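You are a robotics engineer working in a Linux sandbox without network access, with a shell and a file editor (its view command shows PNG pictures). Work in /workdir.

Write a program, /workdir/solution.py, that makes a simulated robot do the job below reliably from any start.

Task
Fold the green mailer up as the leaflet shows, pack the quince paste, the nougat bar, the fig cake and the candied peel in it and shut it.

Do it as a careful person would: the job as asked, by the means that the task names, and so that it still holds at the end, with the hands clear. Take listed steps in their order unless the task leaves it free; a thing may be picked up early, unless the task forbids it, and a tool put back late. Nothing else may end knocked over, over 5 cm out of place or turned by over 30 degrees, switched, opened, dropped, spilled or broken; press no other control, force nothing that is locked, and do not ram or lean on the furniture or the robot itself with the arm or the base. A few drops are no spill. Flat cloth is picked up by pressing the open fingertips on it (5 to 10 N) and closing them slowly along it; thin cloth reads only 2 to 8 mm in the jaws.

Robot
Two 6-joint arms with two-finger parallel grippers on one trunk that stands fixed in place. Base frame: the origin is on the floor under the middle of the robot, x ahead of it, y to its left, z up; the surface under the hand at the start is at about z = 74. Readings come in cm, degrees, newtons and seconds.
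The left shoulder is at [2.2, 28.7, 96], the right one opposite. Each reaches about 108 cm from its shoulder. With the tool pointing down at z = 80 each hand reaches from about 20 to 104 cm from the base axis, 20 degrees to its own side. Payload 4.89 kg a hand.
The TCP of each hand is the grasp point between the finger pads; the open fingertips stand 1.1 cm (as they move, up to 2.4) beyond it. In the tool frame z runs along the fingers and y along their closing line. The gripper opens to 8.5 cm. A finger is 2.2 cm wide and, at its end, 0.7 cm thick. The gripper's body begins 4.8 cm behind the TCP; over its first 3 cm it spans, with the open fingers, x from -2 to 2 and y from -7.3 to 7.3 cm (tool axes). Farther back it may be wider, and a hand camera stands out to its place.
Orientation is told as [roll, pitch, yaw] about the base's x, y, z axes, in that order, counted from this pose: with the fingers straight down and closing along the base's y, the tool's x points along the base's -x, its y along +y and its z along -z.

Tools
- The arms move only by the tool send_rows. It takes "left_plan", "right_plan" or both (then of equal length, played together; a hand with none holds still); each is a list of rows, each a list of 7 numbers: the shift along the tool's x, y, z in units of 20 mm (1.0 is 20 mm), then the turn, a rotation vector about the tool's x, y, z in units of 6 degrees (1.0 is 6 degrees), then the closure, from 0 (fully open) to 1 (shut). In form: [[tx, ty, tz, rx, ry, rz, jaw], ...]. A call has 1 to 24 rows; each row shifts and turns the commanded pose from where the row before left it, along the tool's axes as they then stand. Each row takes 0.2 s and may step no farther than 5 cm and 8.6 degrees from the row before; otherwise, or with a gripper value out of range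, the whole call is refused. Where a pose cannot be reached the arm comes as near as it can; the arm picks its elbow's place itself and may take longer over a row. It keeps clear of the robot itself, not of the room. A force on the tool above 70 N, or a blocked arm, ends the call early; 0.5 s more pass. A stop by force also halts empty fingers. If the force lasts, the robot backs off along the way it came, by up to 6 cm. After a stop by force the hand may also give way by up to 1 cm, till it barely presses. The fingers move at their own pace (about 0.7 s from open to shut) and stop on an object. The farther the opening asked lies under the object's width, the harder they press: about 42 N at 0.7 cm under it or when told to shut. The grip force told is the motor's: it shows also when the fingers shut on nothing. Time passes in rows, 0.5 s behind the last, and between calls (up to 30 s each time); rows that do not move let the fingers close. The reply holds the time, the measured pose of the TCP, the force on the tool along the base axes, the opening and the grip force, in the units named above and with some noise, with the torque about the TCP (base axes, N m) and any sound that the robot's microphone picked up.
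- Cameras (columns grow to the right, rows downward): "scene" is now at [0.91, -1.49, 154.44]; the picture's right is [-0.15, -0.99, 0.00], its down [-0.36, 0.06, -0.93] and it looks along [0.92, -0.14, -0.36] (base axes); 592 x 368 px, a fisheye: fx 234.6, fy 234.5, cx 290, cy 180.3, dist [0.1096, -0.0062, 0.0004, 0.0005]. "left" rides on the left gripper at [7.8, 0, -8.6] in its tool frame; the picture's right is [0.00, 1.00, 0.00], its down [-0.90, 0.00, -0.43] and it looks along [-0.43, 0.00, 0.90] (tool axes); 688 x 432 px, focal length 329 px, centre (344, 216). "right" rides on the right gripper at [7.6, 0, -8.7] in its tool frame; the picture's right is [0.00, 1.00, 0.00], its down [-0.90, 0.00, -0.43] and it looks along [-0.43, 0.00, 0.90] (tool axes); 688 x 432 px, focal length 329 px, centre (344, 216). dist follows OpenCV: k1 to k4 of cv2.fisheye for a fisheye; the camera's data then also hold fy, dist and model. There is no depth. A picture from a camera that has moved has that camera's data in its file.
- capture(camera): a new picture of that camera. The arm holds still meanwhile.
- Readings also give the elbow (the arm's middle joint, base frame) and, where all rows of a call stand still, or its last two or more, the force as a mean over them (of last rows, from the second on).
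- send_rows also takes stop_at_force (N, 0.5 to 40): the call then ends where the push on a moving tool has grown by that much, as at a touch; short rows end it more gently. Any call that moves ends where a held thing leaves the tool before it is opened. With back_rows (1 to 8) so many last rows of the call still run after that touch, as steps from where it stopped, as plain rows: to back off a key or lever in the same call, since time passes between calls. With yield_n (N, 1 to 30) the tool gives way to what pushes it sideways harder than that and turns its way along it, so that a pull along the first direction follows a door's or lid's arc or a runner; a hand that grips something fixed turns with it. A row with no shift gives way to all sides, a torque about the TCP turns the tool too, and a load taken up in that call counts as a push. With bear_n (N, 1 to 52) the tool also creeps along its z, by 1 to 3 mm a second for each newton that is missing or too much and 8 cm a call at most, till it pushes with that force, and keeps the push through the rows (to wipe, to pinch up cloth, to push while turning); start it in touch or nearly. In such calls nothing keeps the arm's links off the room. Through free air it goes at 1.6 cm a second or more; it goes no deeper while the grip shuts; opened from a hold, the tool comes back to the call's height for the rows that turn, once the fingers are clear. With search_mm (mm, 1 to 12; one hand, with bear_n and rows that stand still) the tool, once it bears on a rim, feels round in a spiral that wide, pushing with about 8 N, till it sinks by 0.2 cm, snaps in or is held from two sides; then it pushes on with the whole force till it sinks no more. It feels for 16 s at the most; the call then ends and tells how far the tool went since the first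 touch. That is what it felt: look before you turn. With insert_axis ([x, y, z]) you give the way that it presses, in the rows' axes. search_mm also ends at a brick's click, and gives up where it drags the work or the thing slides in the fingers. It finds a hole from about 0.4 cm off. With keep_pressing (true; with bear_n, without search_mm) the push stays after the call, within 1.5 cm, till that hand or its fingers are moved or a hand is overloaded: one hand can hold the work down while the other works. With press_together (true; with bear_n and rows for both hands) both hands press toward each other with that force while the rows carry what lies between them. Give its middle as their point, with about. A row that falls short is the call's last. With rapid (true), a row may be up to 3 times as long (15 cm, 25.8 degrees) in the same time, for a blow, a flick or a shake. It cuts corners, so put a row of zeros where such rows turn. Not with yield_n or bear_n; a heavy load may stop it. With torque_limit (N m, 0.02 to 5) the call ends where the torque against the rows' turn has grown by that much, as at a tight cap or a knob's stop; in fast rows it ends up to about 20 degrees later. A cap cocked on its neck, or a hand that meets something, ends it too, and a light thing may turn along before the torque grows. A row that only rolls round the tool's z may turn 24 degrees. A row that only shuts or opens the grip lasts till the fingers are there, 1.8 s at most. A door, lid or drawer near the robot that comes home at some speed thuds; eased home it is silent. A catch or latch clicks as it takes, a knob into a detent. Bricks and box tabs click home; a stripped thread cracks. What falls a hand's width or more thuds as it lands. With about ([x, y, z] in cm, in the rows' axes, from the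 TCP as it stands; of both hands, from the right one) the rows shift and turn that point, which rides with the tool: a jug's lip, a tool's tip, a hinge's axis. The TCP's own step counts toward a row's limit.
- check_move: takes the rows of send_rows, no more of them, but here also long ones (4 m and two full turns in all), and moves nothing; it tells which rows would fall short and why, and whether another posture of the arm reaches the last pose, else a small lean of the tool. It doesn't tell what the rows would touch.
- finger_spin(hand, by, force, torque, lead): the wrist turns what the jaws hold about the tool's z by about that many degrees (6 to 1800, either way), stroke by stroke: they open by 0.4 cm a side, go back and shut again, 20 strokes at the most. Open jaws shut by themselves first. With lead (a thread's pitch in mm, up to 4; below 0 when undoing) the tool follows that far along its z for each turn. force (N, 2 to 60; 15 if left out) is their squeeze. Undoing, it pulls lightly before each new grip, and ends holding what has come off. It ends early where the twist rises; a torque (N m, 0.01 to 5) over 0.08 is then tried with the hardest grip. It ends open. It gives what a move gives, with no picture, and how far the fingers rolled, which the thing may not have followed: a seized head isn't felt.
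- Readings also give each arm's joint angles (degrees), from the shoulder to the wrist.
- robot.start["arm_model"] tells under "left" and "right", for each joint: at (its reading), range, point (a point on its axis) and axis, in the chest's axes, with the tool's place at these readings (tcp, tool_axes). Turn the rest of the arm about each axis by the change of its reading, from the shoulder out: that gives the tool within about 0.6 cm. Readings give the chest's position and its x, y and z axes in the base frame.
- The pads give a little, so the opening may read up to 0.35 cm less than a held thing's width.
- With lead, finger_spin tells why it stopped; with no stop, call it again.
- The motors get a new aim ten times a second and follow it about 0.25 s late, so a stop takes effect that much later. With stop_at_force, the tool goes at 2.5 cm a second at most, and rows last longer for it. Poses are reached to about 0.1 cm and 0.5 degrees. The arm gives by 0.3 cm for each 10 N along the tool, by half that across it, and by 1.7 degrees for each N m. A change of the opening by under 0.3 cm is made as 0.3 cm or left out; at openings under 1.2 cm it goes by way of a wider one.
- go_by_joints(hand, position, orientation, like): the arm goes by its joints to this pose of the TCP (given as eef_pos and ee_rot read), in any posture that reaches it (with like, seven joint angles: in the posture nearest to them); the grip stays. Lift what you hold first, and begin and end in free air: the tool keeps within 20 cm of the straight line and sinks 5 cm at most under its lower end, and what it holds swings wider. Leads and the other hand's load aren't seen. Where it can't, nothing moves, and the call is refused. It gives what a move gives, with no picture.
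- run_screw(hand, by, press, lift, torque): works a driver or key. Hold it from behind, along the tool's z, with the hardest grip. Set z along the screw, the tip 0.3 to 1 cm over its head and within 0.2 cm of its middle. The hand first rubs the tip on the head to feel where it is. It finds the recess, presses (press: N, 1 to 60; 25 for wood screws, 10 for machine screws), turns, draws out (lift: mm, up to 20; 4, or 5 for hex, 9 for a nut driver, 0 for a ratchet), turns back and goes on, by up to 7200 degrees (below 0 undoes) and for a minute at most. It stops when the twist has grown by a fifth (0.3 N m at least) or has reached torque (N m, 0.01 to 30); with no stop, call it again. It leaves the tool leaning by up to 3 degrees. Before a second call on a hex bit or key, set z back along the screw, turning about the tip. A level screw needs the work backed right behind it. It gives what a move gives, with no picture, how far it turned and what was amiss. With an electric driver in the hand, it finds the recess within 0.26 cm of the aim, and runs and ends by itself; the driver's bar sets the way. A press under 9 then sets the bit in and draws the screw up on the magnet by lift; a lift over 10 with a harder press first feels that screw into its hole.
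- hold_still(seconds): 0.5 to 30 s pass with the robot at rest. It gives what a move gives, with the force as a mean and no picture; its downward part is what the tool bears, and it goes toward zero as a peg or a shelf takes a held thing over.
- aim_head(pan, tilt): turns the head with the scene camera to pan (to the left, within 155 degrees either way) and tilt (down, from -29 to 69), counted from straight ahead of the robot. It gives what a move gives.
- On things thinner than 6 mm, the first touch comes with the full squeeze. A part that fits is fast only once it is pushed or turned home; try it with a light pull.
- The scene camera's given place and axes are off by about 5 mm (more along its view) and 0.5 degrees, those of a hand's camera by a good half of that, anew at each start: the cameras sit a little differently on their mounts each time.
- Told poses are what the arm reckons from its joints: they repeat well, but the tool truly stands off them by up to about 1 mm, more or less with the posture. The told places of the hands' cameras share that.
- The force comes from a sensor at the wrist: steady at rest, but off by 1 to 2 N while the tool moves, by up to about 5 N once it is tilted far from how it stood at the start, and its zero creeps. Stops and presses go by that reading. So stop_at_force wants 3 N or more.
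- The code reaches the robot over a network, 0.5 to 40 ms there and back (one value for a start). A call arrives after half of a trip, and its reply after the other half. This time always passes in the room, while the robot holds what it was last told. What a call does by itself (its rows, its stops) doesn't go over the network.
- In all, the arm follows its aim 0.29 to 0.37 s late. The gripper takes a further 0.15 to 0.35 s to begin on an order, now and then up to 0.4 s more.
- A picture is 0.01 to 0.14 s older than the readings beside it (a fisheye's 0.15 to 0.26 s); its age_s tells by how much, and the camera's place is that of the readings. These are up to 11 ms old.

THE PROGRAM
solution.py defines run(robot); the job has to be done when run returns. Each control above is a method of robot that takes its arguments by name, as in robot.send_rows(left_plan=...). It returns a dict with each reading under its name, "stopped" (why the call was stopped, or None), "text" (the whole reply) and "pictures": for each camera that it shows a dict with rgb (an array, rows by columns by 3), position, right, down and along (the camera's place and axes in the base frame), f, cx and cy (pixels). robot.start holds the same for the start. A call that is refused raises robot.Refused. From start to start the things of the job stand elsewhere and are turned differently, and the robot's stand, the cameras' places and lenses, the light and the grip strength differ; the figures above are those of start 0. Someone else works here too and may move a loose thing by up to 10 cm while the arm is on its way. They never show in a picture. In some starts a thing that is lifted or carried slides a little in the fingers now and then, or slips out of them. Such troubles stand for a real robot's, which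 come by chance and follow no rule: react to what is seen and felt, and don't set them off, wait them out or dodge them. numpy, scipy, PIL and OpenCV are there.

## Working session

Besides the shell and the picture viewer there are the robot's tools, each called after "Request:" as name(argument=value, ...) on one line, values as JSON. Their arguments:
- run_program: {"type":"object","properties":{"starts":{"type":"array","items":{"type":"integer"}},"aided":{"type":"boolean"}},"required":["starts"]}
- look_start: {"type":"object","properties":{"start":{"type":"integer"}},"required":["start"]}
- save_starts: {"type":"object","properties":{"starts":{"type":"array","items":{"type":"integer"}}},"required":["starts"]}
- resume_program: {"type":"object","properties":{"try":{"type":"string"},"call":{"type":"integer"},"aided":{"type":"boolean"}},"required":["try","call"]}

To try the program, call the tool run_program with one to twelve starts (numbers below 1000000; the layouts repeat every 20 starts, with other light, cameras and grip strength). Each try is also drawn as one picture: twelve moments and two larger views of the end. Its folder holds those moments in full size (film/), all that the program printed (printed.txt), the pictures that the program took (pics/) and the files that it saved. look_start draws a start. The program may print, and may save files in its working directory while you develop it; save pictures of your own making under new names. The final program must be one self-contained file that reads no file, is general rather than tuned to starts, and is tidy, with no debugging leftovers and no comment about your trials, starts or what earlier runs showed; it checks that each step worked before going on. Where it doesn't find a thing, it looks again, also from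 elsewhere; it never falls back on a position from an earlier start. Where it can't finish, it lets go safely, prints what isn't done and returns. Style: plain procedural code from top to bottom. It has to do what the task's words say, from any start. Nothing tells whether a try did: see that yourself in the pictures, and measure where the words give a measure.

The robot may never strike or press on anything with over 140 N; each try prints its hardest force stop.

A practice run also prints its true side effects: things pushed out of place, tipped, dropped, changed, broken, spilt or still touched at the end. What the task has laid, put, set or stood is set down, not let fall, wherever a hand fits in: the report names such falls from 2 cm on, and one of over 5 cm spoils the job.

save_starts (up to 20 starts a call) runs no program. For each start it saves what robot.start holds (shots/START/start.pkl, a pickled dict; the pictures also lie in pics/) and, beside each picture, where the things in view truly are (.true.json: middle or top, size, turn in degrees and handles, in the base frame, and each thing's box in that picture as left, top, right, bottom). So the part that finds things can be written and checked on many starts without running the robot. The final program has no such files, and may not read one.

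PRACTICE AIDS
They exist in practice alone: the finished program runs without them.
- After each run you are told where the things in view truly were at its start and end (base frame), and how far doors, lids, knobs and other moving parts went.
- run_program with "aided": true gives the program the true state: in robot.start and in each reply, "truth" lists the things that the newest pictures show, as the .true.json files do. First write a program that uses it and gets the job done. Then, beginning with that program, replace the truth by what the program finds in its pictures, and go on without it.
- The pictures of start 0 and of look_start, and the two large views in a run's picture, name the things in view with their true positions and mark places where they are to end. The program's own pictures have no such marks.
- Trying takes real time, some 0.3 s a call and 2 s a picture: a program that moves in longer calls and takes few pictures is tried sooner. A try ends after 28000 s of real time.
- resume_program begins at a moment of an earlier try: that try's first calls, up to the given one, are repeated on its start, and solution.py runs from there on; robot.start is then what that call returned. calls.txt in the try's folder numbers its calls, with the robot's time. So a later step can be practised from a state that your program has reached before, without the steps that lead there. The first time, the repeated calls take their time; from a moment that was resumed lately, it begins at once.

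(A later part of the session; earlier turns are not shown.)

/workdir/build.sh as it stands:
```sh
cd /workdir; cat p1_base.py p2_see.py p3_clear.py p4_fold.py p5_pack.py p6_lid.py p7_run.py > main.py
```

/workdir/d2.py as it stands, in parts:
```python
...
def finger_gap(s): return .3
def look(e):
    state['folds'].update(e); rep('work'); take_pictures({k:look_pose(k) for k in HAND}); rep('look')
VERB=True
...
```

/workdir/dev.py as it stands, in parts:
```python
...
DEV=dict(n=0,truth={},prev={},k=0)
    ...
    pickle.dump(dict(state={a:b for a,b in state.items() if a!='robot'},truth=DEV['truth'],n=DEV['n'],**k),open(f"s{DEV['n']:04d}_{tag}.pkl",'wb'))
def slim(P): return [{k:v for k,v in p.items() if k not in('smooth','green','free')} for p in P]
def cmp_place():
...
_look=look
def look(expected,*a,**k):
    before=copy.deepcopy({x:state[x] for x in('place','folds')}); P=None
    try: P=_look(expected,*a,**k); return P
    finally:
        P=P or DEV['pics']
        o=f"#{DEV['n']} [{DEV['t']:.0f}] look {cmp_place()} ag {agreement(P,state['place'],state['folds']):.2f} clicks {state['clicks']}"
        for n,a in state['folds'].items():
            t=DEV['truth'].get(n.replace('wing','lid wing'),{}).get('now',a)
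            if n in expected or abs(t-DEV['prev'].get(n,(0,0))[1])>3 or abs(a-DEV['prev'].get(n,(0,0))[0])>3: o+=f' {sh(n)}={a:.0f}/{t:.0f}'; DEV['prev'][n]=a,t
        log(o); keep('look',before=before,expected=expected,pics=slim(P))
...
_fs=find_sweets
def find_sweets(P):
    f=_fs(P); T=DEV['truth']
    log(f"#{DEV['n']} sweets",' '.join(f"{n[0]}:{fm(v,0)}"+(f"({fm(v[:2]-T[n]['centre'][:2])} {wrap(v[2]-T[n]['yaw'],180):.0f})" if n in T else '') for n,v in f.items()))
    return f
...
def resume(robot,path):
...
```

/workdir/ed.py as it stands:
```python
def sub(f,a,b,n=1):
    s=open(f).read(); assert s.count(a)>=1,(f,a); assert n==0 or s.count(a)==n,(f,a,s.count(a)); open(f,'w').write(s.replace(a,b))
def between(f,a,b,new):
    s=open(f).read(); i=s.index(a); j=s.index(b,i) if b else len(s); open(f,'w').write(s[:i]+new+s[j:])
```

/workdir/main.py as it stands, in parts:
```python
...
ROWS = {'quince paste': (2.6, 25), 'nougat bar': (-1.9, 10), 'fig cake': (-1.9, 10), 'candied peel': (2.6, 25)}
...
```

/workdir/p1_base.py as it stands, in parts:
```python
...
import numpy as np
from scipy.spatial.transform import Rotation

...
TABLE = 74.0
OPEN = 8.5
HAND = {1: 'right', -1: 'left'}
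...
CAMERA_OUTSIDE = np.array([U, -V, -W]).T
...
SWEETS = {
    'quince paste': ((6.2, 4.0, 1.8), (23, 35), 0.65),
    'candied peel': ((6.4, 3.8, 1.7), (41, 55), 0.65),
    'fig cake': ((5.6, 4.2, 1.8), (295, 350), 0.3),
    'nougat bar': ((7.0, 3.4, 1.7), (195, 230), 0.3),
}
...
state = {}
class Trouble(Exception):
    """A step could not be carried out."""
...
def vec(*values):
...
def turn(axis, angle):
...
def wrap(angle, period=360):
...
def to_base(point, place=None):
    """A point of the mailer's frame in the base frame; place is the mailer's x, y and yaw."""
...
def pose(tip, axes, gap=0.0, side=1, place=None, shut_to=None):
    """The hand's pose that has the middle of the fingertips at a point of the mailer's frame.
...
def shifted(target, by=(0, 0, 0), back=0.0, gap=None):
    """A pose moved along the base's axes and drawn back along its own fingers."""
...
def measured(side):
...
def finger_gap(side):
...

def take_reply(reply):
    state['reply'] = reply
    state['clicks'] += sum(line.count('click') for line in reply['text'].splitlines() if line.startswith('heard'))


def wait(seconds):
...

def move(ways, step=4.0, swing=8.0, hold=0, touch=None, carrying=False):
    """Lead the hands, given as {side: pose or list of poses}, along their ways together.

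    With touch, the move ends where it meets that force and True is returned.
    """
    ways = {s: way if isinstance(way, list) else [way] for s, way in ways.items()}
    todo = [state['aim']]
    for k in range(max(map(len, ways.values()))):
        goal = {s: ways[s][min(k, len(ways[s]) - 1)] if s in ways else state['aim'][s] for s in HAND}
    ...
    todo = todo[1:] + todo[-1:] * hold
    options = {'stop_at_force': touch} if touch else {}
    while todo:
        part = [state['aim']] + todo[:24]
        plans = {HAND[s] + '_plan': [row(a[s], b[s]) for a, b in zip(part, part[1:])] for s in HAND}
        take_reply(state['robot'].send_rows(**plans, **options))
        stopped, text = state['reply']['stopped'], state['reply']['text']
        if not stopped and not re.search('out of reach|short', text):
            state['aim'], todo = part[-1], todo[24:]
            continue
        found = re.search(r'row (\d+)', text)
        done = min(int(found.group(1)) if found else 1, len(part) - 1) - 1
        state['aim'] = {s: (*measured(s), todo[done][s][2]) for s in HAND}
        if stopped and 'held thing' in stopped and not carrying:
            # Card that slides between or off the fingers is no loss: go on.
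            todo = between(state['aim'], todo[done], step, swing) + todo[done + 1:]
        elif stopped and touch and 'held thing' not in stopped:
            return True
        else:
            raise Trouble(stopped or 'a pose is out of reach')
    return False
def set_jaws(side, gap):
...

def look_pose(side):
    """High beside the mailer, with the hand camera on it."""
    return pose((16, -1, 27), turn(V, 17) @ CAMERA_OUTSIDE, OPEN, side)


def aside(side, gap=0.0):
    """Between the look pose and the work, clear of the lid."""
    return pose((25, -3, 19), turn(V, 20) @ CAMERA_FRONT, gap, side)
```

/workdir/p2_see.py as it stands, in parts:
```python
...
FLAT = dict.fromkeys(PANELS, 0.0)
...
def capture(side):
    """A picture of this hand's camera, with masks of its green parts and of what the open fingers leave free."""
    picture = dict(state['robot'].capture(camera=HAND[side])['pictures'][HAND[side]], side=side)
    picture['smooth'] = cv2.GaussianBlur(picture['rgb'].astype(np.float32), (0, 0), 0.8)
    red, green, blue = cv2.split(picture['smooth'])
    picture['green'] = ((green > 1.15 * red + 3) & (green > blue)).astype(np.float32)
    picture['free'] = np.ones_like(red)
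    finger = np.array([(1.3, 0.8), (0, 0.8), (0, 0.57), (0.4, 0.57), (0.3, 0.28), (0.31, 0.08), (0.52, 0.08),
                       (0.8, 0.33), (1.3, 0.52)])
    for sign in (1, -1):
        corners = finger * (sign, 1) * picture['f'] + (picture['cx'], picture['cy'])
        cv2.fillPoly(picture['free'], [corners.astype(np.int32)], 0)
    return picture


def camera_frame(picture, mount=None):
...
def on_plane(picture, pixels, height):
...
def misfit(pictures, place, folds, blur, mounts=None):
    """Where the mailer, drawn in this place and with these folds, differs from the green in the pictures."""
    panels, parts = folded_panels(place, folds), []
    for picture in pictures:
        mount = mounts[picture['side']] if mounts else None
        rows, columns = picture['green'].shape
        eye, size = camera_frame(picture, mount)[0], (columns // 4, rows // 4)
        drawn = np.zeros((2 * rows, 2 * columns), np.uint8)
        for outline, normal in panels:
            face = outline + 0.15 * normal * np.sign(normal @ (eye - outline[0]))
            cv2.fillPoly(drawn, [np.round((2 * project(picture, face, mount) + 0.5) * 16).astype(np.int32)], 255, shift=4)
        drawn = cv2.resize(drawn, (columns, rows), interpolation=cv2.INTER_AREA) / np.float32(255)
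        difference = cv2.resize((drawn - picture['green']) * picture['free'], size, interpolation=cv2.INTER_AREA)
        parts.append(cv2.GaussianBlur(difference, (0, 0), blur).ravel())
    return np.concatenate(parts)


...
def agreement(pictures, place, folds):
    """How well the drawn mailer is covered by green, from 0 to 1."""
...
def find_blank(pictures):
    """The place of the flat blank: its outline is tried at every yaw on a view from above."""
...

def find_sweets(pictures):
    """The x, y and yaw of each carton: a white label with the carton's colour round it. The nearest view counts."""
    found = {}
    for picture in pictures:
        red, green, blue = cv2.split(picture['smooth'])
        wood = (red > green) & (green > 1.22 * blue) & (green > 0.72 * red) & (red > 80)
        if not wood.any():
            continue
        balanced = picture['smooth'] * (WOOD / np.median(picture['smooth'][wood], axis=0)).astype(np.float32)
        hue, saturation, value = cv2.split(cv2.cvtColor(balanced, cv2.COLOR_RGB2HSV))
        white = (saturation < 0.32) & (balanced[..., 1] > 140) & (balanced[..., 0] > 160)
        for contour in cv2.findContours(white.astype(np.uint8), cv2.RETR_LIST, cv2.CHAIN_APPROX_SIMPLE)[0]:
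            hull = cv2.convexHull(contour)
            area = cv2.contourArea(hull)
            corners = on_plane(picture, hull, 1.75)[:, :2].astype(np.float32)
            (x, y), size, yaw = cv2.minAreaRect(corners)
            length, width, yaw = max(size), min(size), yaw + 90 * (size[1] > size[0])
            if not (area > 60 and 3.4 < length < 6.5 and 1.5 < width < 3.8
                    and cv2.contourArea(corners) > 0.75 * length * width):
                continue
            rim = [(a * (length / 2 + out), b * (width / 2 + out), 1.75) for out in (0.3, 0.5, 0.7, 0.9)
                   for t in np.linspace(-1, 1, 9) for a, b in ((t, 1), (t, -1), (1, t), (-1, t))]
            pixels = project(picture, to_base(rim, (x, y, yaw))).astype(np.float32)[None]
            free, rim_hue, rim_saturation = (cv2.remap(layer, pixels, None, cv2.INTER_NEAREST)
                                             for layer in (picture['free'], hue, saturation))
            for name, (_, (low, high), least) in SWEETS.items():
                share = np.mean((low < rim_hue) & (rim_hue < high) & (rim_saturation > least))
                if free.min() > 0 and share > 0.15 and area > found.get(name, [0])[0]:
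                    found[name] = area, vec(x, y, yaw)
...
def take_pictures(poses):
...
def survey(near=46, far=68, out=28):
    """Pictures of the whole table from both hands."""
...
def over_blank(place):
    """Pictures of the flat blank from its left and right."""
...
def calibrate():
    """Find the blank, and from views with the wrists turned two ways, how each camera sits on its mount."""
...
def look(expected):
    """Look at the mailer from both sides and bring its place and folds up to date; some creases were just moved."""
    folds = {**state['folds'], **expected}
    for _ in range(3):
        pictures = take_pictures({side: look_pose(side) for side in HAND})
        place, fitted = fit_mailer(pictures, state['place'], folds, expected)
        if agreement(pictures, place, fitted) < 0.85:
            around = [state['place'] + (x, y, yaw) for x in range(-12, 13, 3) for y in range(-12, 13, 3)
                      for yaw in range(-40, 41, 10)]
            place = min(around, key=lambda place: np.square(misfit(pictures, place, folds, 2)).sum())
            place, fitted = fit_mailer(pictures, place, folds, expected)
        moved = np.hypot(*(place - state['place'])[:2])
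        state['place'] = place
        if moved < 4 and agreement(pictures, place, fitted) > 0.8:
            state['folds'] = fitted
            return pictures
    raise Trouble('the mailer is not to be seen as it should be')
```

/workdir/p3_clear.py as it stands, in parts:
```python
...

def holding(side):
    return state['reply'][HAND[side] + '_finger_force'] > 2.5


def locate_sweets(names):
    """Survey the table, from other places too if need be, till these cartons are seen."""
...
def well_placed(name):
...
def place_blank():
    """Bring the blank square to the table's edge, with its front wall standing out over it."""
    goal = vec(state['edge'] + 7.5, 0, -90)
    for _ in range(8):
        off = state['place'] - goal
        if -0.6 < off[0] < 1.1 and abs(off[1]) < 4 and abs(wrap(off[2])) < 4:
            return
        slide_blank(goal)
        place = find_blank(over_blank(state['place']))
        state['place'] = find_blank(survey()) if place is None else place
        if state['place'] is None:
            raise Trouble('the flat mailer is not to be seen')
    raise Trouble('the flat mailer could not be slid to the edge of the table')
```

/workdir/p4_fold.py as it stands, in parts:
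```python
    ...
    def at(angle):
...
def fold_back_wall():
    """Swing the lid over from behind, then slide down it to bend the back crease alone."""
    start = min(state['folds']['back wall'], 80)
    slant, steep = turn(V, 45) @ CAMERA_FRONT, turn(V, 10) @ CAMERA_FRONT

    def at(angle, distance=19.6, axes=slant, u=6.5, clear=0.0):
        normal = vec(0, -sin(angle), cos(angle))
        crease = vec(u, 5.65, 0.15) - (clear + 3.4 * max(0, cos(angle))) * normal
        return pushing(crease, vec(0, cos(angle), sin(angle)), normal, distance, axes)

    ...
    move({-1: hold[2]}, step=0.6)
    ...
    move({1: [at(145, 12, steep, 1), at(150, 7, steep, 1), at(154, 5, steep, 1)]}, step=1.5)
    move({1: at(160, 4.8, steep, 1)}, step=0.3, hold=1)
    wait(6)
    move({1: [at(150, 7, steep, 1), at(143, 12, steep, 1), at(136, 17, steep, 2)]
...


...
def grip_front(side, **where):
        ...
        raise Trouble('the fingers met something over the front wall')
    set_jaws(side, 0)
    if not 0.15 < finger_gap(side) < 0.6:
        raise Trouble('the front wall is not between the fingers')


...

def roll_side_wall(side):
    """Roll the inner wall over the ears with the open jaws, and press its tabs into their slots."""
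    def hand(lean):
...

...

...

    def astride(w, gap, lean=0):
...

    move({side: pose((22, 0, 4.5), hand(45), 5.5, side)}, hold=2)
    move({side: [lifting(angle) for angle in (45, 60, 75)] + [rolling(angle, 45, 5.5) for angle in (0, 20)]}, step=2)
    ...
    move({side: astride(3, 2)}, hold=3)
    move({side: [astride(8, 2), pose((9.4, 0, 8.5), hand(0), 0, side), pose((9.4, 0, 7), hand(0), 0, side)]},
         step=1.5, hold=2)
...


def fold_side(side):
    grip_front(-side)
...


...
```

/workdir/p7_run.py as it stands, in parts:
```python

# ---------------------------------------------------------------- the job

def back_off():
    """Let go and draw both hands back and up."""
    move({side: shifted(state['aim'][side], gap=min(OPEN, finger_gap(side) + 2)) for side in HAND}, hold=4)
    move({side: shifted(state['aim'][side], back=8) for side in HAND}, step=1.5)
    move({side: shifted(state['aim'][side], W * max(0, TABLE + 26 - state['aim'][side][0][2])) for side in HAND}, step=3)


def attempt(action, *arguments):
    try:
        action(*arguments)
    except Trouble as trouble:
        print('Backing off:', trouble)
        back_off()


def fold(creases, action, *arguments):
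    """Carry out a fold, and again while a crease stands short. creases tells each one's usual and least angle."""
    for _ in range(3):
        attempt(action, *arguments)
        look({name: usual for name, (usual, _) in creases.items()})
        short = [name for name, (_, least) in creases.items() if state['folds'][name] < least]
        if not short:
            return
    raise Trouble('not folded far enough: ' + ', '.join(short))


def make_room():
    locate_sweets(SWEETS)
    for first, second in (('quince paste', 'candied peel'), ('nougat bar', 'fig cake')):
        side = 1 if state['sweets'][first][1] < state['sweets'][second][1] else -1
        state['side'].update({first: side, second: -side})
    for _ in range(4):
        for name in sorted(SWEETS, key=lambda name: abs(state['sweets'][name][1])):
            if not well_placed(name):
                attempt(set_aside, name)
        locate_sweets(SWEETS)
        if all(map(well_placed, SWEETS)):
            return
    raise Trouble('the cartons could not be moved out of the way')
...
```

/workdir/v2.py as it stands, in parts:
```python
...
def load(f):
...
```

```bash
cd /workdir && python3 - <<'E'
from ed import *
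sub('p4_fold.py',"""    set_jaws(side, 0)
    move({side: astride(3, 2)}, hold=3)
""","""    set_jaws(side, 0)
    move({side: shifted(state['aim'][side], -0.9 * W)}, step=0.2, hold=2)
    move({side: astride(2.8, 2)}, hold=3)
""")
sub('p2_see.py',"""        cv2.fillPoly(picture['free'], [corners.astype(np.int32)], 0)
""","""        cv2.fillPoly(picture['free'], [corners.astype(np.int32)], 0)
    # What lies within the green, such as print, cut edges and cartons, tells nothing about the mailer's outline.
    picture['telling'] = picture['free'] * (ndimage.binary_fill_holes(picture['green']) == picture['green'])
""")
sub('p2_see.py',"(drawn - picture['green']) * picture['free']","(drawn - picture['green']) * picture['telling']")
sub('p1_base.py',"from scipy.spatial","from scipy import ndimage\nfrom scipy.spatial")
sub('dev.py',"('smooth','green','free')","('smooth','green','free','telling')")
sub('dev.py',"        P=P or DEV['pics']\n","        P=P or DEV['pics']; state['robot'].capture(camera='scene')\n")
E
sh build.sh; cat > solution.py <<'E'
exec(compile(open('/workdir/dev.py').read(),'dev.py','exec'))
def run(robot):
    resume(robot,'/workdir/runs/042_start2/s0145_fold_side.pkl')
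    for side in (-1,1):
        fold({f'{HAND[side]} {part}': (90, 78) for part in ('wall top', 'outer wall', 'inner wall')}, fold_side, side)
E
sed -n '145,146p' runs/042_start2/calls.txt; ls runs/042_start2/s0145*
```

```text
145 321.1 s capture
146 324.4 s send_rows
runs/042_start2/s0145_fold_side.pkl
runs/042_start2/s0145_look.pkl
```

Request:
resume_program(try="042_start2", call=145, aided=true)

```text
start 2: the program ran to its end; ended at 502 s after 92 calls; force stops 0; side effects: none; picture: runs/043_start2/film.png
truly, at the start (base frame, cm): green mailer middle [66.0, -10.1, 74.1], turned -91.0 degrees; quince paste middle [71.8, 21.7, 74.9], turned 14.0 degrees; green mailer inside top [66.4, -10.1, 74.3], turned -91.0 degrees; nougat bar middle [87.4, 9.5, 74.8], turned -157.0 degrees; fig cake middle [55.8, -45.0, 74.9], turned -163.0 degrees; candied peel middle [66.6, -39.1, 74.8], turned -16.0 degrees; green mailer left inner wall middle [66.3, 9.1, 74.1], turned to 0.0 degrees (shut 90.0, open 0.0); green mailer left wall top middle [66.3, 5.9, 74.1], turned to 0.0 degrees (shut 90.0, open 0.0); green mailer left outer wall middle [66.2, 2.7, 74.1], turned to -0.0 degrees (shut 90.0, open 0.0); green mailer left front ear middle [57.8, 2.0, 74.1], turned to -0.0 degrees (shut 90.0, open 0.0); green mailer left back ear middle [74.6, 1.8, 74.1], turned to 0.0 degrees (shut 90.0, open 0.0); green mailer front wall middle [57.5, -9.9, 74.1], turned to 0.0 degrees (shut 90.0, open 0.0); green mailer left lid wing middle [83.2, 0.5, 74.1], turned to 0.0 degrees (shut 90.0, open 0.0); green mailer back wall middle [74.6, -10.2, 74.1], turned to -0.0 degrees (shut 90.0, open 0.0); green mailer right inner wall middle [65.8, -29.2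, 74.1], turned to 0.0 degrees (shut 90.0, open 0.0); green mailer right wall top middle [65.8, -26.0, 74.1], turned to 0.0 degrees (shut 90.0, open 0.0)
truly, at the end (base frame, cm): green mailer middle [58.7, 0.2, 74.1], turned -90.0 degrees; quince paste middle [66.2, 38.1, 74.9], turned 14.0 degrees; green mailer inside top [59.1, 0.2, 74.3], turned -90.0 degrees; nougat bar middle [78.0, 38.0, 74.8], turned -157.0 degrees; fig cake middle [55.8, -45.0, 74.9], turned -163.0 degrees; candied peel middle [66.6, -39.1, 74.8], turned -16.0 degrees; green mailer right lid wing middle [63.8, -10.6, 85.5], turned to 0.3 degrees (shut 90.0, open 0.0); green mailer left lid wing middle [63.9, 11.0, 85.5], turned to 0.0 degrees (shut 90.0, open 0.0); green mailer tuck flap middle [63.1, 0.2, 93.4], turned to 0.8 degrees (shut 90.0, open 0.0); green mailer right wall top middle [58.6, -9.3, 80.0], turned to 90.0 degrees (shut 90.0, open 0.0); green mailer left wall top middle [58.7, 9.7, 80.0], turned to 88.2 degrees (shut 90.0, open 0.0); green mailer lid middle [63.9, 0.2, 85.4], turned to 6.3 degrees (shut 90.0, open 0.0); green mailer right outer wall middle [58.6, -9.6, 77.1], turned to 89.5 degrees (shut 90.0, open 0.0); green mailer left outer wall middle [58.7, 10.1, 77.1], turned to 89.5 degrees (shut 90.0, open 0.0); green mailer right inner wall middle [58.6, -8.9, 77.1], turned to 89.2 degrees (shut 90.0, open 0.0); green mailer left inner wall middle [58.7, 9.4, 77.1], turned to 91.1 degrees (shut 90.0, open 0.0)
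truly, parts that move: green mailer left inner wall turns from 90 (shut) to 0 (open) degrees: 0 at the start, 0 to 110.2 on the way, 91.1 at the end; green mailer left wall top turns from 90 (shut) to 0 (open) degrees: 0 at the start, -0.7 to 98.7 on the way, 88.2 at the end; green mailer left outer wall turns from 90 (shut) to 0 (open) degrees: -0 at the start, -0 to 90.4 on the way, 89.5 at the end; green mailer left front ear turns from 90 (shut) to 0 (open) degrees: -0 at the start, -22.9 to 147.3 on the way, 89.5 at the end; green mailer left back ear turns from 90 (shut) to 0 (open) degrees: 0 at the start, -54.7 to 146.5 on the way, 89.5 at the end; green mailer front wall turns from 90 (shut) to 0 (open) degrees: 0 at the start, -0.2 to 144.6 on the way, 90.1 at the end; green mailer left lid wing turns from 90 (shut) to 0 (open) degrees: 0 at the start, 0 to 0.1 on the way, 0 at the end; green mailer back wall turns from 90 (shut) to 0 (open) degrees: -0 at the start, -0 to 155.2 on the way, 89.3 at the end
```

```bash
cd /workdir; cat runs/043_start2/log.txt | cut -c1-260; grep -E "roll_side" runs/043_start2/trace.txt | sed 's/<fold_side:[0-9]*//; s/<fold_box:[0-9]*//; s/roll_side_wall//' | grep -A4 set_jaws| cut -c1-120
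```

```text
  !! #161 roll_side_wall:774<fold_side:790 stopped in row 5 (left hand): the held thing left the tool; the commanded pose is now the measured one
#178 [384] look place 59.0 0.4 -90.2 err -0.03 0.20 -0.2 ag 0.96 clicks 0 FW=87/87 BW=84/84 lid=8/6 RFE=90/88 LFE=89/87 RBE=89/86 LBE=91/91 LOW=53/51 LWT=120/55 LIW=79/63
  !! #198 roll_side_wall:780<fold_side:790 heard: click, click
#205 [436] look place 58.8 0.1 -90.2 err -0.10 -0.07 -0.2 ag 0.96 clicks 2 FW=92/92 LOW=88/90 LWT=90/88 LIW=90/91
  !! #230 roll_side_wall:780<fold_side:790 heard: click, click
#237 [500] look place 58.6 0.3 -90.4 err -0.09 0.06 -0.4 ag 0.94 clicks 4 ROW=90/90 RWT=90/90 RIW=90/89
#167 [366] set_jaws:172<:775 |l -9.5 -0.0 2.8 F 1 2 -6 g1.04/26 |r 3.5 -5.7 3.0 F 1 -1 6 g0.32/21
#168 [368] :776 |l -9.5 -0.0 2.1 F 1 1 0 g0.93/23 |r 3.5 -5.7 2.7 F 1 -1 -1 g0.32/21
#169 [370] :777 |l -8.9 -0.0 2.8 F 1 0 -2 g2.09/1 |r 3.5 -5.7 2.8 F 0 0 2 g0.29/21
#170 [372] :778 |l -9.3 -0.0 7.0 F 0 1 0 g0.00/21 |r 3.5 -5.7 2.9 F -0 1 3 g0.29/20
#171 [375] :780 |l -9.3 -0.1 6.1 F 2 -5 24 g0.00/16 |r 3.5 -5.7 2.7 F -0 1 -4 g0.29/20
--
#194 [418] set_jaws:172<:775 |l -9.4 -0.0 2.8 F 5 0 -4 g0.96/23 |r 3.4 -5.7 2.9 F -4 1 3 g0.32/21
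#195 [420] :776 |l -9.4 -0.0 2.3 F 5 -0 5 g0.93/22 |r 3.5 -5.7 2.8 F -5 2 0 g0.29/21
#196 [422] :777 |l -9.0 -0.1 2.8 F 1 1 -1 g2.03/0 |r 3.5 -5.7 2.8 F 1 1 1 g0.29/21
#197 [424] :778 |l -9.3 -0.0 6.9 F 1 0 -1 g0.00/19 |r 3.5 -5.7 2.8 F 0 1 0 g0.29/21
#198 [427] :780 |l -9.3 0.0 6.1 F 2 -5 25 g0.00/16 |r 3.5 -5.8 2.7 F -1 2 0 g0.29/21 heard: click, click
--
#226 [482] set_jaws:172<:775 |l -3.5 -5.6 3.0 F 1 -1 6 g0.32/21 |r 9.5 -0.1 2.8 F -1 0 -6 g0.96/26
#227 [485] :776 |l -3.6 -5.7 2.7 F 1 1 2 g0.32/21 |r 9.4 -0.1 2.2 F -1 -1 2 g0.93/26
#228 [486] :777 |l -3.6 -5.7 2.7 F -1 -1 2 g0.29/22 |r 9.0 -0.0 2.8 F 1 -0 0 g2.03/0
#229 [488] :778 |l -3.6 -5.7 2.7 F -1 -1 2 g0.29/22 |r 9.3 -0.0 7.0 F 0 0 1 g0.00/20
#230 [491] :780 |l -3.6 -5.7 2.7 F -1 -1 -1 g0.29/21 |r 9.3 0.0 6.2 F -0 -4 27 g0.00/16 heard: click, click
```

```bash
cd /workdir && python3 - <<'E'
from ed import *
sub('p4_fold.py',"""    move({side: shifted(state['aim'][side], -0.9 * W)}, step=0.2, hold=2)
    move({side: astride(2.8, 2)}, hold=3)
""","""    move({side: shifted(state['aim'][side], -1.9 * W)}, step=0.2, hold=2, touch=28)
    set_jaws(side, 2)
    move({side: astride(3, 2)}, step=0.5)
""")
sub('p1_base.py',"""            state['aim'], todo = part[-1], todo[24:]
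            continue
""","""            state['aim'], todo = part[-1], todo[24:]
            if not todo:
                take_out_drift([s for s in HAND if np.allclose(part[-2][s][0], part[-1][s][0])])
            continue
""")
sub('p1_base.py',"""def move(ways""","""def take_out_drift(sides):
    \"\"\"Rows are relative and their errors add up: a hand that rests unloaded is where it was last told to be.\"\"\"
    for side in sides:
        if np.linalg.norm(state['reply'][HAND[side] + '_contact_force']) < 3 and not holding(side):
            state['aim'] = {**state['aim'], side: (measured(side)[0], *state['aim'][side][1:])}


def move(ways""")
sub('p3_clear.py',"""def holding(side):
    return state['reply'][HAND[side] + '_finger_force'] > 2.5


""","")
sub('p1_base.py',"""def take_reply""","""def holding(side):
    return state['reply'][HAND[side] + '_finger_force'] > 2.5 and finger_gap(side) > 0.15


def take_reply""")
E
sh build.sh; cat > rl.sh <<'E'
d=$(ls -d /workdir/runs/* | tail -1); cut -c1-240 $d/log.txt
E
```

```text
(no output)
```

Request:
resume_program(try="042_start2", call=145, aided=true)

```text
start 2: the program ran to its end; ended at 456 s after 67 calls; force stops 0; side effects: none; picture: runs/044_start2/film.png
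truly, at the start (base frame, cm): green mailer middle [66.0, -10.1, 74.1], turned -91.0 degrees; quince paste middle [71.8, 21.7, 74.9], turned 14.0 degrees; green mailer inside top [66.4, -10.1, 74.3], turned -91.0 degrees; nougat bar middle [87.4, 9.5, 74.8], turned -157.0 degrees; fig cake middle [55.8, -45.0, 74.9], turned -163.0 degrees; candied peel middle [66.6, -39.1, 74.8], turned -16.0 degrees; green mailer left inner wall middle [66.3, 9.1, 74.1], turned to 0.0 degrees (shut 90.0, open 0.0); green mailer left wall top middle [66.3, 5.9, 74.1], turned to 0.0 degrees (shut 90.0, open 0.0); green mailer left outer wall middle [66.2, 2.7, 74.1], turned to -0.0 degrees (shut 90.0, open 0.0); green mailer left front ear middle [57.8, 2.0, 74.1], turned to -0.0 degrees (shut 90.0, open 0.0); green mailer left back ear middle [74.6, 1.8, 74.1], turned to 0.0 degrees (shut 90.0, open 0.0); green mailer front wall middle [57.5, -9.9, 74.1], turned to 0.0 degrees (shut 90.0, open 0.0); green mailer left lid wing middle [83.2, 0.5, 74.1], turned to 0.0 degrees (shut 90.0, open 0.0); green mailer back wall middle [74.6, -10.2, 74.1], turned to -0.0 degrees (shut 90.0, open 0.0); green mailer right inner wall middle [65.8, -29.2, 74.1], turned to 0.0 degrees (shut 90.0, open 0.0); green mailer right wall top middle [65.8, -26.0, 74.1], turned to 0.0 degrees (shut 90.0, open 0.0)
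truly, at the end (base frame, cm): green mailer middle [58.9, 0.3, 74.1], turned -90.0 degrees; quince paste middle [66.2, 38.1, 74.9], turned 14.0 degrees; green mailer inside top [59.3, 0.3, 74.3], turned -90.0 degrees; nougat bar middle [78.0, 38.0, 74.8], turned -157.0 degrees; fig cake middle [55.8, -45.0, 74.9], turned -163.0 degrees; candied peel middle [66.6, -39.1, 74.8], turned -16.0 degrees; green mailer left lid wing middle [64.0, 11.1, 85.5], turned to 0.0 degrees (shut 90.0, open 0.0); green mailer right lid wing middle [64.0, -10.6, 85.5], turned to 0.3 degrees (shut 90.0, open 0.0); green mailer tuck flap middle [63.2, 0.3, 93.4], turned to 0.8 degrees (shut 90.0, open 0.0); green mailer left wall top middle [58.8, 9.8, 80.0], turned to 88.5 degrees (shut 90.0, open 0.0); green mailer right wall top middle [58.9, -9.3, 79.9], turned to 92.5 degrees (shut 90.0, open 0.0); green mailer lid middle [64.0, 0.3, 85.4], turned to 6.5 degrees (shut 90.0, open 0.0); green mailer left outer wall middle [58.8, 10.1, 77.1], turned to 89.5 degrees (shut 90.0, open 0.0); green mailer right outer wall middle [58.9, -9.6, 77.1], turned to 89.5 degrees (shut 90.0, open 0.0); green mailer left inner wall middle [58.8, 9.4, 77.1], turned to 90.7 degrees (shut 90.0, open 0.0); green mailer right inner wall middle [58.9, -8.9, 77.1], turned to 86.8 degrees (shut 90.0, open 0.0)
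truly, parts that move: green mailer left inner wall turns from 90 (shut) to 0 (open) degrees: 0 at the start, 0 to 110.5 on the way, 90.7 at the end; green mailer left wall top turns from 90 (shut) to 0 (open) degrees: 0 at the start, -0.5 to 98.6 on the way, 88.5 at the end; green mailer left outer wall turns from 90 (shut) to 0 (open) degrees: -0 at the start, -0 to 90.4 on the way, 89.5 at the end; green mailer left front ear turns from 90 (shut) to 0 (open) degrees: -0 at the start, -0 to 90 on the way, 89.5 at the end; green mailer left back ear turns from 90 (shut) to 0 (open) degrees: 0 at the start, 0 to 90 on the way, 89.5 at the end; green mailer front wall turns from 90 (shut) to 0 (open) degrees: 0 at the start, 0 to 91.5 on the way, 90.1 at the end; green mailer left lid wing turns from 90 (shut) to 0 (open) degrees: 0 at the start, 0 to 0 on the way, 0 at the end; green mailer back wall turns from 90 (shut) to 0 (open) degrees: -0 at the start, -0 to 89.3 on the way, 89.3 at the end
```

```bash
cd /workdir; sh rl.sh; grep -E "roll_side" runs/044_start2/trace.txt | sed 's/<fold_side:[0-9]*//; s/<fold_box:[0-9]*//; s/roll_side_wall//' | grep -A4 set_jaws| cut -c1-120
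```

```text
  !! #161 roll_side_wall:783<fold_side:800 stopped in row 5 (left hand): the held thing left the tool; the commanded pose is now the measured one
  !! #172 roll_side_wall:790<fold_side:800 heard: click, click
#179 [387] look place 58.9 0.1 -89.9 err -0.06 -0.08 0.1 ag 0.96 clicks 2 FW=92/92 BW=85/85 lid=10/7 RFE=90/88 LFE=90/90 RBE=93/86 LBE=90/90 LOW=88/90 LWT=90/89 LIW=90/91
  !! #204 roll_side_wall:788<fold_side:800 heard: click, click
#212 [455] look place 58.8 0.4 -89.8 err -0.09 0.07 0.2 ag 0.94 clicks 4 ROW=90/90 RWT=90/92 RIW=90/87
#167 [366] set_jaws:185<:784 |l -9.5 0.0 2.8 F 3 0 -7 g0.96/23 |r 3.5 -5.6 3.0 F -1 1 5 g0.32/21
#168 [369] :785 |l -9.4 0.0 1.7 F 2 -2 13 g0.93/22 |r 3.6 -5.7 2.7 F 1 1 -2 g0.32/21
#169 [371] set_jaws:185<:786 |l -9.4 0.0 1.7 F 1 0 -1 g2.03/0 |r 3.5 -5.7 2.8 F -0 1 -0 g0.29/21
#170 [373] :787 |l -9.0 0.0 2.4 F 1 0 -1 g2.03/0 |r 3.5 -5.7 2.8 F -0 1 0 g0.29/20
#171 [375] :788 |l -9.4 0.0 6.4 F 0 1 0 g0.00/18 |r 3.5 -5.7 2.8 F -0 1 -0 g0.29/21
#172 [377] :790 |l -9.3 0.0 6.1 F 1 -4 23 g0.00/16 |r 3.5 -5.7 2.7 F -1 2 -3 g0.29/21 heard: click, click
#173 [379] :791 |l -25.0 -3.0 19.0 F -1 -0 -1 g0.00/19 |r 3.5 -5.7 2.8 F -0 1 -0 g0.29/21
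--
#200 [433] set_jaws:185<:784 |l -3.5 -5.6 3.0 F 2 -1 5 g0.32/21 |r 9.5 -0.0 2.8 F -2 1 -6 g0.96/26
#201 [436] :785 |l -3.6 -5.7 2.8 F 2 1 -0 g0.29/21 |r 9.3 -0.0 1.8 F -1 -3 16 g0.93/26
#202 [439] set_jaws:185<:786 |l -3.6 -5.7 2.8 F -1 -0 1 g0.29/21 |r 9.3 -0.0 1.8 F 0 0 1 g2.03/0
#203 [441] :787 |l -3.6 -5.7 2.8 F -1 -0 1 g0.29/21 |r 9.1 -0.0 2.2 F 1 -1 -0 g2.03/0
#204 [443] :788 |l -3.6 -5.7 2.8 F -1 -0 -0 g0.29/21 |r 9.5 -0.0 6.3 F 1 0 3 g0.00/19 heard: click, click
#205 [446] :790 |l -3.6 -5.7 2.8 F -0 2 -1 g0.29/21 |r 9.4 -0.0 6.2 F 2 -7 41 g0.00/16
#206 [448] :791 |l -3.5 -5.7 2.8 F -1 -1 -0 g0.29/22 |r 25.1 -3.0 18.2 F 0 0 -0 g0.00/19
```

```bash
cd /workdir && grep -E "fold_back|fold_front|start_back" runs/042_start2/trace.txt | sed 's/<fold_front_wall:[0-9]*//; s/<fold_box:[0-9]*//' | cut -c1-140; sed -n '/^def fold_back_wall/,/^def front_pinch/p' main.py | grep -c ""; python3 mont.py r=042 c=2 s=.7 088 089 | head -1 | cut -c1-50
```

```text
#57 [87] fold_front_wall:635 |l -12.1 4.1 18.9 F -1 -1 1 g0.00/21 |r 12.1 -16.9 14.9 F 2 1 0 g0.00/16
#58 [90] start_back_crease:622 |l -3.2 8.8 1.7 F -2 -2 2 g0.00/21 |r 3.1 -14.3 0.5 F 1 -0 0 g0.00/16
#59 [92] start_back_crease:623 |l -3.2 8.8 0.8 F -2 -6 15 g0.00/21 |r 3.2 -10.9 -4.0 F 1 0 0 g0.00/16
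#60 [94] start_back_crease:624 |l -3.2 8.8 0.8 F -2 -5 15 g0.00/20 |r 3.2 -11.0 -0.0 F 1 -0 -2 g0.00/16
#61 [97] start_back_crease:625 |l -3.2 8.8 0.8 F -2 -4 15 g0.00/20 |r 3.1 -0.1 13.6 F 1 -1 -0 g0.00/16
#62 [102] start_back_crease:626 |l -3.2 8.8 0.8 F -2 -4 15 g0.00/21 |r 3.1 -0.1 13.6 F 1 -1 0 g0.00/16
#63 [104] start_back_crease:627 |l -3.2 8.8 0.8 F -2 -4 15 g0.00/21 |r 3.1 -13.3 1.6 F 1 1 0 g0.00/15
#64 [105] start_back_crease:629 |l -3.2 8.7 7.7 F -2 -2 1 g0.00/20 |r 3.1 -13.3 1.5 F 2 1 0 g0.00/15
#65 [109] fold_front_wall:638 |l -1.2 3.1 5.9 F -2 -2 3 g8.53/0 |r 2.5 -11.7 -4.1 F 2 -0 -0 g0.00/16
#66 [111] fold_front_wall:640 |l -1.2 1.7 0.7 F -5 -10 34 g8.55/1 |r 2.5 -11.7 -4.0 F 1 -0 0 g0.00/15
#67 [112] fold_front_wall:641 |l -1.2 1.7 0.7 F -5 -10 34 g8.55/2 |r 2.5 -11.0 -4.0 F 1 -0 -0 g0.00/16
#68 [114] fold_front_wall:642 |l -1.1 1.7 0.7 F -4 -9 33 g8.55/1 |r 2.5 -11.1 -0.6 F 1 -2 -4 g0.00/16
#69 [118] fold_front_wall:651 |l -1.1 1.8 0.7 F -4 -7 32 g8.55/1 |r 0.6 -3.2 3.1 F 3 -3 2 g0.00/16
#70 [120] fold_front_wall:652 |l -1.1 1.8 0.7 F -4 -6 32 g8.55/2 |r 0.2 -2.5 2.5 F 7 -6 9 g0.00/16
#71 [127] fold_front_wall:653 |l -1.1 1.9 0.7 F -4 -6 32 g8.55/1 |r 0.2 -2.5 2.4 F 6 -5 8 g0.00/16
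#72 [130] fold_front_wall:654 |l -1.1 1.9 0.7 F -4 -6 32 g8.55/2 |r 8.1 -14.0 10.9 F 1 1 -0 g0.00/15
#73 [132] fold_front_wall:655 |l -8.1 0.1 18.8 F -1 -1 1 g8.53/0 |r 8.0 -13.9 10.9 F 1 0 -0 g0.00/16
#77 [142] fold_back_wall:669 |l -18.0 0.1 1.4 F -1 -1 0 g8.53/0 |r 15.1 25.0 6.4 F 0 0 1 g0.00/21
#78 [144] fold_back_wall:670 |l -18.0 0.1 0.7 F 1 -7 27 g8.55/1 |r 15.1 24.9 6.4 F 1 0 0 g0.00/20
#79 [146] fold_back_wall:671 |l -18.0 0.2 0.7 F 1 -7 27 g8.55/2 |r 6.6 24.9 6.4 F 1 0 -0 g0.00/20
#80 [152] fold_back_wall:672 |l -18.0 0.2 0.7 F 1 -6 27 g8.55/2 |r 3.0 -6.4 12.6 F 1 0 1 g0.00/20
#81 [153] fold_back_wall:672 |l -18.0 0.2 0.7 F 1 -4 24 g8.55/1 |r 2.1 -6.4 12.0 F 1 2 1 g0.00/21
#82 [156] fold_back_wall:673 |l -18.0 0.2 0.7 F 1 -3 24 g8.55/1 |r 1.0 1.7 3.9 F 0 -2 22 g0.00/16
#83 [157] fold_back_wall:674 |l -18.0 0.2 0.7 F 1 -3 24 g8.55/1 |r 1.0 1.6 3.4 F -0 -1 26 g0.00/16
#84 [164] fold_back_wall:675 |l -18.0 0.2 0.7 F 1 -3 24 g8.55/2 |r 1.1 1.5 2.7 F 0 -1 13 g0.00/16
#85 [168] fold_back_wall:676 |l -18.0 0.2 0.7 F -1 -5 24 g8.61/2 |r 22.1 9.1 23.9 F -1 0 0 g0.00/20
#86 [171] fold_back_wall:678 |l -21.9 0.1 13.5 F -1 -1 -0 g8.53/0 |r 22.1 9.2 23.9 F 0 0 -0 g0.00/21
24
/workdir/runs/042_start2 ['038_left', '053_right',Traceback (most recent call last):
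    fh = fp.fileno()
         ^^^^^^^^^
AttributeError: '_idat' object has no attribute 'fileno'

During handling of the above exception, another exception occurred:

Traceback (most recent call last):
  File "/workdir/mont.py", line 25, in <module>
    M.save('/workdir/pics/a.png')
    ~~~~~~^^^^^^^^^^^^^^^^^^^^^^^
ValueError: cannot write empty image
```

```bash
cd /workdir && python3 - <<'E'
from ed import *
sub('p1_base.py',"take_out_drift([s for s in HAND if np.allclose(part[-2][s][0], part[-1][s][0])])",
 "take_out_drift([s for s in HAND if np.allclose(part[-2][s][0], part[-1][s][0])])")
between('p1_base.py',"    for side in sides:\n        if np.linalg","def move(",'''    for side in sides:
        position, (aim, axes, gap) = measured(side)[0], state['aim'][side]
        force = np.linalg.norm(state['reply'][HAND[side] + '_contact_force'])
        if force < 3 and not holding(side) and np.linalg.norm(position - aim) < 0.4:
            state['aim'] = {**state['aim'], side: (position, axes, gap)}


''')
sub('p1_base.py',"if np.allclose(part[-2][s][0], part[-1][s][0])])","if np.allclose(part[-2][s][0], part[-1][s][0])\n                                and part[0][s][2] == part[-1][s][2]])")
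between('p1_base.py',"def look_pose","def aside",'''def look_pose(side, slant=0):
    """High beside the mailer with the hand camera on it, swung by slant toward the lid."""
    swing = turn(W, slant)
    return pose(swing @ vec(16, -1, 27), swing @ turn(V, 17) @ CAMERA_OUTSIDE, OPEN, side)


''')
sub('p2_see.py',"""        pictures = take_pictures({side: look_pose(side) for side in HAND})
""","""        pictures = take_pictures({side: [look_pose(side), look_pose(side, -25 * side)] for side in HAND})
        move({side: look_pose(side) for side in HAND})
""")
sub('p2_see.py',"def find_sweets(pictures):","def find_sweets(pictures, height=1.75):")
sub('p2_see.py',"on_plane(picture, hull, 1.75)","on_plane(picture, hull, height)")
sub('p2_see.py',"b * (width / 2 + out), 1.75)","b * (width / 2 + out), height)")
sub('p2_see.py',"white = (saturation < 0.32) & (balanced[..., 1] > 140) & (balanced[..., 0] > 160)","white = (saturation < 0.32) & (value > 100) & ((hue < 130) | (saturation < 0.15))")
sub('dev.py',"def find_sweets(P):\n    f=_fs(P)","def find_sweets(P,*a):\n    f=_fs(P,*a)")
sub('p4_fold.py',"""    move({1: at(160, 4.8, steep, 1)}, step=0.3, hold=1)
    wait(6)""","""    move({1: at(160, 4.8, steep, 1)}, step=0.3, hold=1)
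    wait(12)""")
between('p4_fold.py',"    move({side: [astride(8, 2), pose((9.4","def fold_side",'''    move({side: astride(8, 2)}, step=1.5)
    for v, w in ((0, 5.1), (-3, 4.9), (3, 4.9)):
        move({side: [pose((9.4, v, height), hand(0), 0, side) for height in (8.5, 7)]}, step=1.5, hold=3)
        move({side: pose((9.4, v, w), hand(0), 0, side)}, step=0.3, hold=2)
        move({side: pose((9.4, v, 8), hand(0), 0, side)}, step=1.5)
        if state['clicks'] >= clicks_before + 2:
            break
    move({side: [pose((10, -2, 11), hand(0), 0, side), aside(side)]})


''')
sub('p4_fold.py',"    move({side: pose((22, 0, 4.5), hand(45), 5.5, side)}, hold=2)","    clicks_before = state['clicks']\n    move({side: pose((22, 0, 4.5), hand(45), 5.5, side)}, hold=2)")
open('p7_run.py','w').write('''

# ---------------------------------------------------------------- the job

def back_off():
    """Set down a carton that is still held, let go, and draw both hands back and up."""
    for side in HAND:
        if holding(side) and finger_gap(side) > 2.5:
            position = state['aim'][side][0]
            move({side: shifted(state['aim'][side], W * (TABLE + 2 - position[2]))}, step=0.7, touch=5)
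    move({side: shifted(state['aim'][side], gap=min(OPEN, finger_gap(side) + 1.5)) for side in HAND}, hold=4)
    move({side: shifted(state['aim'][side], back=7 * (state['aim'][side][0][2] < TABLE + 26)) for side in HAND}, step=1.5)
    move({side: shifted(state['aim'][side], W * max(0, TABLE + 26 - state['aim'][side][0][2])) for side in HAND}, step=3)


def attempt(action, *arguments):
    try:
        action(*arguments)
    except (Trouble, state['robot'].Refused) as trouble:
        print('Backing off:', trouble)
        back_off()


def fold(creases, action, *arguments, along={}):
    """Carry out a fold, and again while a crease stands short.

    creases tells the usual and the least angle of each; along tells where other creases usually end up.
    """
    for _ in range(3):
        attempt(action, *arguments)
        look({**along, **{name: usual for name, (usual, _) in creases.items()}})
        short = [name for name, (_, least) in creases.items() if state['folds'][name] < least]
        if not short:
            return
    raise Trouble('not folded far enough: ' + ', '.join(short))


def make_room():
    calibrate()
    locate_sweets(SWEETS)
    for first, second in (('quince paste', 'candied peel'), ('nougat bar', 'fig cake')):
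        side = 1 if state['sweets'][first][1] < state['sweets'][second][1] else -1
        state['side'].update({first: side, second: -side})
    for _ in range(4):
        for name in sorted(SWEETS, key=lambda name: abs(state['sweets'][name][1])):
            if not well_placed(name):
                attempt(set_aside, name)
        locate_sweets(SWEETS)
        if all(map(well_placed, SWEETS)):
            return
    raise Trouble('the cartons could not be moved out of the way')


def fold_box():
    place_blank()
    fold({'front wall': (86, 78)}, fold_front_wall, along={'floor': 0, 'back wall': 33})
    fold({'back wall': (88, 82)}, fold_back_wall, along={'floor': 0, 'left back ear': -25, 'right back ear': -25})
    attempt(slide_box, vec(max(state['edge'] + 11, 55), 0, -90))
    look({})
    for side, hand in HAND.items():
        fold({hand + ' front ear': (90, 70), hand + ' back ear': (90, 70)}, fold_ears, side)
    for side, hand in reversed(HAND.items()):
        fold({hand + ' outer wall': (90, 80)}, fold_side, side, along={hand + ' wall top': 90, hand + ' inner wall': 90})


def in_box(place):
    u, v, _ = (vec(*place[:2], TABLE) - to_base((0, 0, 0))) @ turn(W, state['place'][2])
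    return abs(u) < 8 and abs(v) < 5


def pack_box():
    for name in ROWS:
        for _ in range(3):
            attempt(pack, name)
            state['sweets'].pop(name)
            state['sweets'].update(find_sweets(look({}), 2.05))
            if name not in state['sweets']:
                locate_sweets([name])
            if in_box(state['sweets'][name]):
                break
        else:
            raise Trouble(f'the {name} is not in the mailer')


def shut_box():
    for side, hand in HAND.items():
        fold({hand + ' wing': (90, 84)}, fold_wing, side)
    fold({'tuck flap': (72, 62)}, fold_tuck, along={'lid': -14})
    fold({'lid': (90, 85)}, shut_lid, along={'tuck flap': 90})


def run(robot):
    state.update(robot=robot, reply=robot.start, clicks=0, folds=dict(FLAT), sweets={}, side={},
                 mount={side: np.zeros(6) for side in HAND})
    state['aim'] = {side: (*measured(side), OPEN) for side in HAND}
    steps = {'make room': make_room, 'fold the mailer': fold_box, 'pack it': pack_box, 'shut it': shut_box}
    try:
        for name in list(steps):
            steps[name]()
            del steps[name]
        print('The mailer is folded, packed and shut.')
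    except (Trouble, robot.Refused) as trouble:
        print(f'Not done: {", ".join(steps)} ({trouble}).')
        try:
            back_off()
        except (Trouble, robot.Refused) as trouble:
            print('The hands could not be drawn clear:', trouble)
''')
between('p3_clear.py',"    for _ in range(8):\n        off =",None,'''    for _ in range(8):
        place = find_blank(over_blank(state['place']))
        place = find_blank(survey()) if place is None else place
        if place is None:
            raise Trouble('the flat mailer is not to be seen')
        state['place'], off = place, place - goal
        if -0.6 < off[0] < 1.1 and abs(off[1]) < 4 and abs(wrap(off[2])) < 5:
            return
        attempt(slide_blank, goal)
    raise Trouble('the flat mailer could not be slid to the edge of the table')
''')
E
sh build.sh; cat > t.py <<'E'
exec(open('v2.py').read())
for n in (247,262,283):
    d=load(f'runs/042_start2/s{n:04d}_look.pkl'); print(agreement(d['P'],state['place'],state['folds']),[find_sweets([p],2.05) for p in d['P']])
import json,cam
state['mount']={s:np.zeros(6) for s in HAND}; miss=bad=ok=0
for s in range(20):
    state['robot'].p={h:cam.load(f'shots/{s}/pics/000_{h}.png') for h in HAND.values()}
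    T={t['name']:t for h in('left','right','scene') for t in json.load(open(f'shots/{s}/pics/000_{h}.true.json'))['things']}
    for k in HAND:
        f=find_sweets([capture(k)])
        for n in f:
            e=np.hypot(*(f[n][:2]-T[n]['centre'][:2])); ok+=e<1.5; bad+=e>1.5 or abs(wrap(f[n][2]-T[n]['yaw'],180))>3
print(ok,bad)
E
python3 t.py; sed -i 's/^def look(e):/def calibrate(): pass\ndef look(e):/' d2.py; sed -i 's/take_pictures({k:look_pose(k) for k in HAND})$/take_pictures({k:[look_pose(k),look_pose(k,-25*k),look_pose(k)] for k in HAND})/; s/^fold_box(); pack_box(); shut_box()/fold_box(); [pack(n) for n in ROWS]; shut_box()/' d3.txt; python3 d2.py "exec(open('d3.txt').read())" 4 | grep -v grip_front
```

```text
0.9329299 [{'quince paste': array([61.17,  4.6 , 89.79])}, {'candied peel': array([ 66.11, -38.35, 163.29]), 'quince paste': array([61.11,  4.32, 89.47])}]
0.9289851 [{'quince paste': array([61.16,  4.59, 90.03]), 'nougat bar': array([56.75,  4.27, 89.66])}, {'fig cake': array([ 55.58, -44.73,  15.17]), 'quince paste': array([61.13,  4.35, 89.4 ]), 'nougat bar': array([56.72,  4.08, 89.56])}]
0.9232243 [{'quince paste': array([61.18,  4.58, 87.99]), 'nougat bar': array([56.72,  4.55, 88.13]), 'fig cake': array([56.36, -3.37, 89.76])}, {'fig cake': array([56.36, -3.78, 90.07]), 'quince paste': array([61.12,  4.36, 89.31]), 'nougat bar': array([56.73,  4.24, 89.58])}]
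54 0
118 ['floor', 'back wall', 'front wall'] gap=2.5(cam-block) lim=19.7(r2) sing=52.1(l) tab=2.6(lcam)
     fold_back_wall 686 Bl=0.8(finger)
158 ['floor', 'left back ear', 'right back ear', 'back wall'] gap=12.3(finger-block) lim=22.7(r2) sing=45.0(r) tab=2.9(lcam)
173 [] gap=20.5(block-finger) lim=29.4(l2) sing=48.9(r) tab=8.9(lcam)
     fold_ears 737 Br=0.6(body)
214 ['right front ear', 'right back ear'] gap=9.0(finger-finger) lim=22.0(r2) sing=45.0(r) tab=4.1(rbody)
     fold_ears 737 Bl=0.6(body)
257 ['left front ear', 'left back ear'] gap=9.0(finger-finger) lim=22.0(l2) sing=45.0(l) tab=4.1(lbody)
     roll_side_wall 796 Bl=0.1(block)
     roll_side_wall 797 Bl=0.1(block)
     roll_side_wall 798 Bl=0.1(block)
327 ['left wall top', 'left inner wall', 'left outer wall'] gap=4.9(finger-block) lim=35.6(l2) sing=42.0(l) tab=3.3(lbody)
     roll_side_wall 796 Br=0.1(block)
     roll_side_wall 797 Br=0.1(block)
     roll_side_wall 798 Br=0.1(block)
396 ['right wall top', 'right inner wall', 'right outer wall'] gap=4.9(block-finger) lim=35.7(r2) sing=42.0(r) tab=3.3(rbody)
521 ['right wing'] gap=6.9(finger-finger) lim=21.9(r2) sing=40.0(r) tab=5.8(rcam)
     fold_wing 864 Br=1.4(finger)
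551 ['left wing'] gap=6.9(finger-finger) lim=42.3(l2) sing=40.0(l) tab=13.4(lbody)
585 ['lid', 'tuck flap'] gap=3.6(block-block) lim=34.4(r3) sing=56.9(r) tab=2.3(rw2)
     shut_lid 935 Bl=0.7(cam)
     shut_lid 943 Bl=0.6(cam)
633 ['tuck flap', 'lid'] gap=3.9(finger-finger) lim=37.2(l2) sing=42.3(l) tab=3.9(lbody)
637 end gap=19.7(finger-block) lim=45.6(r2) sing=58.3(l) tab=21.6(lbody)
```

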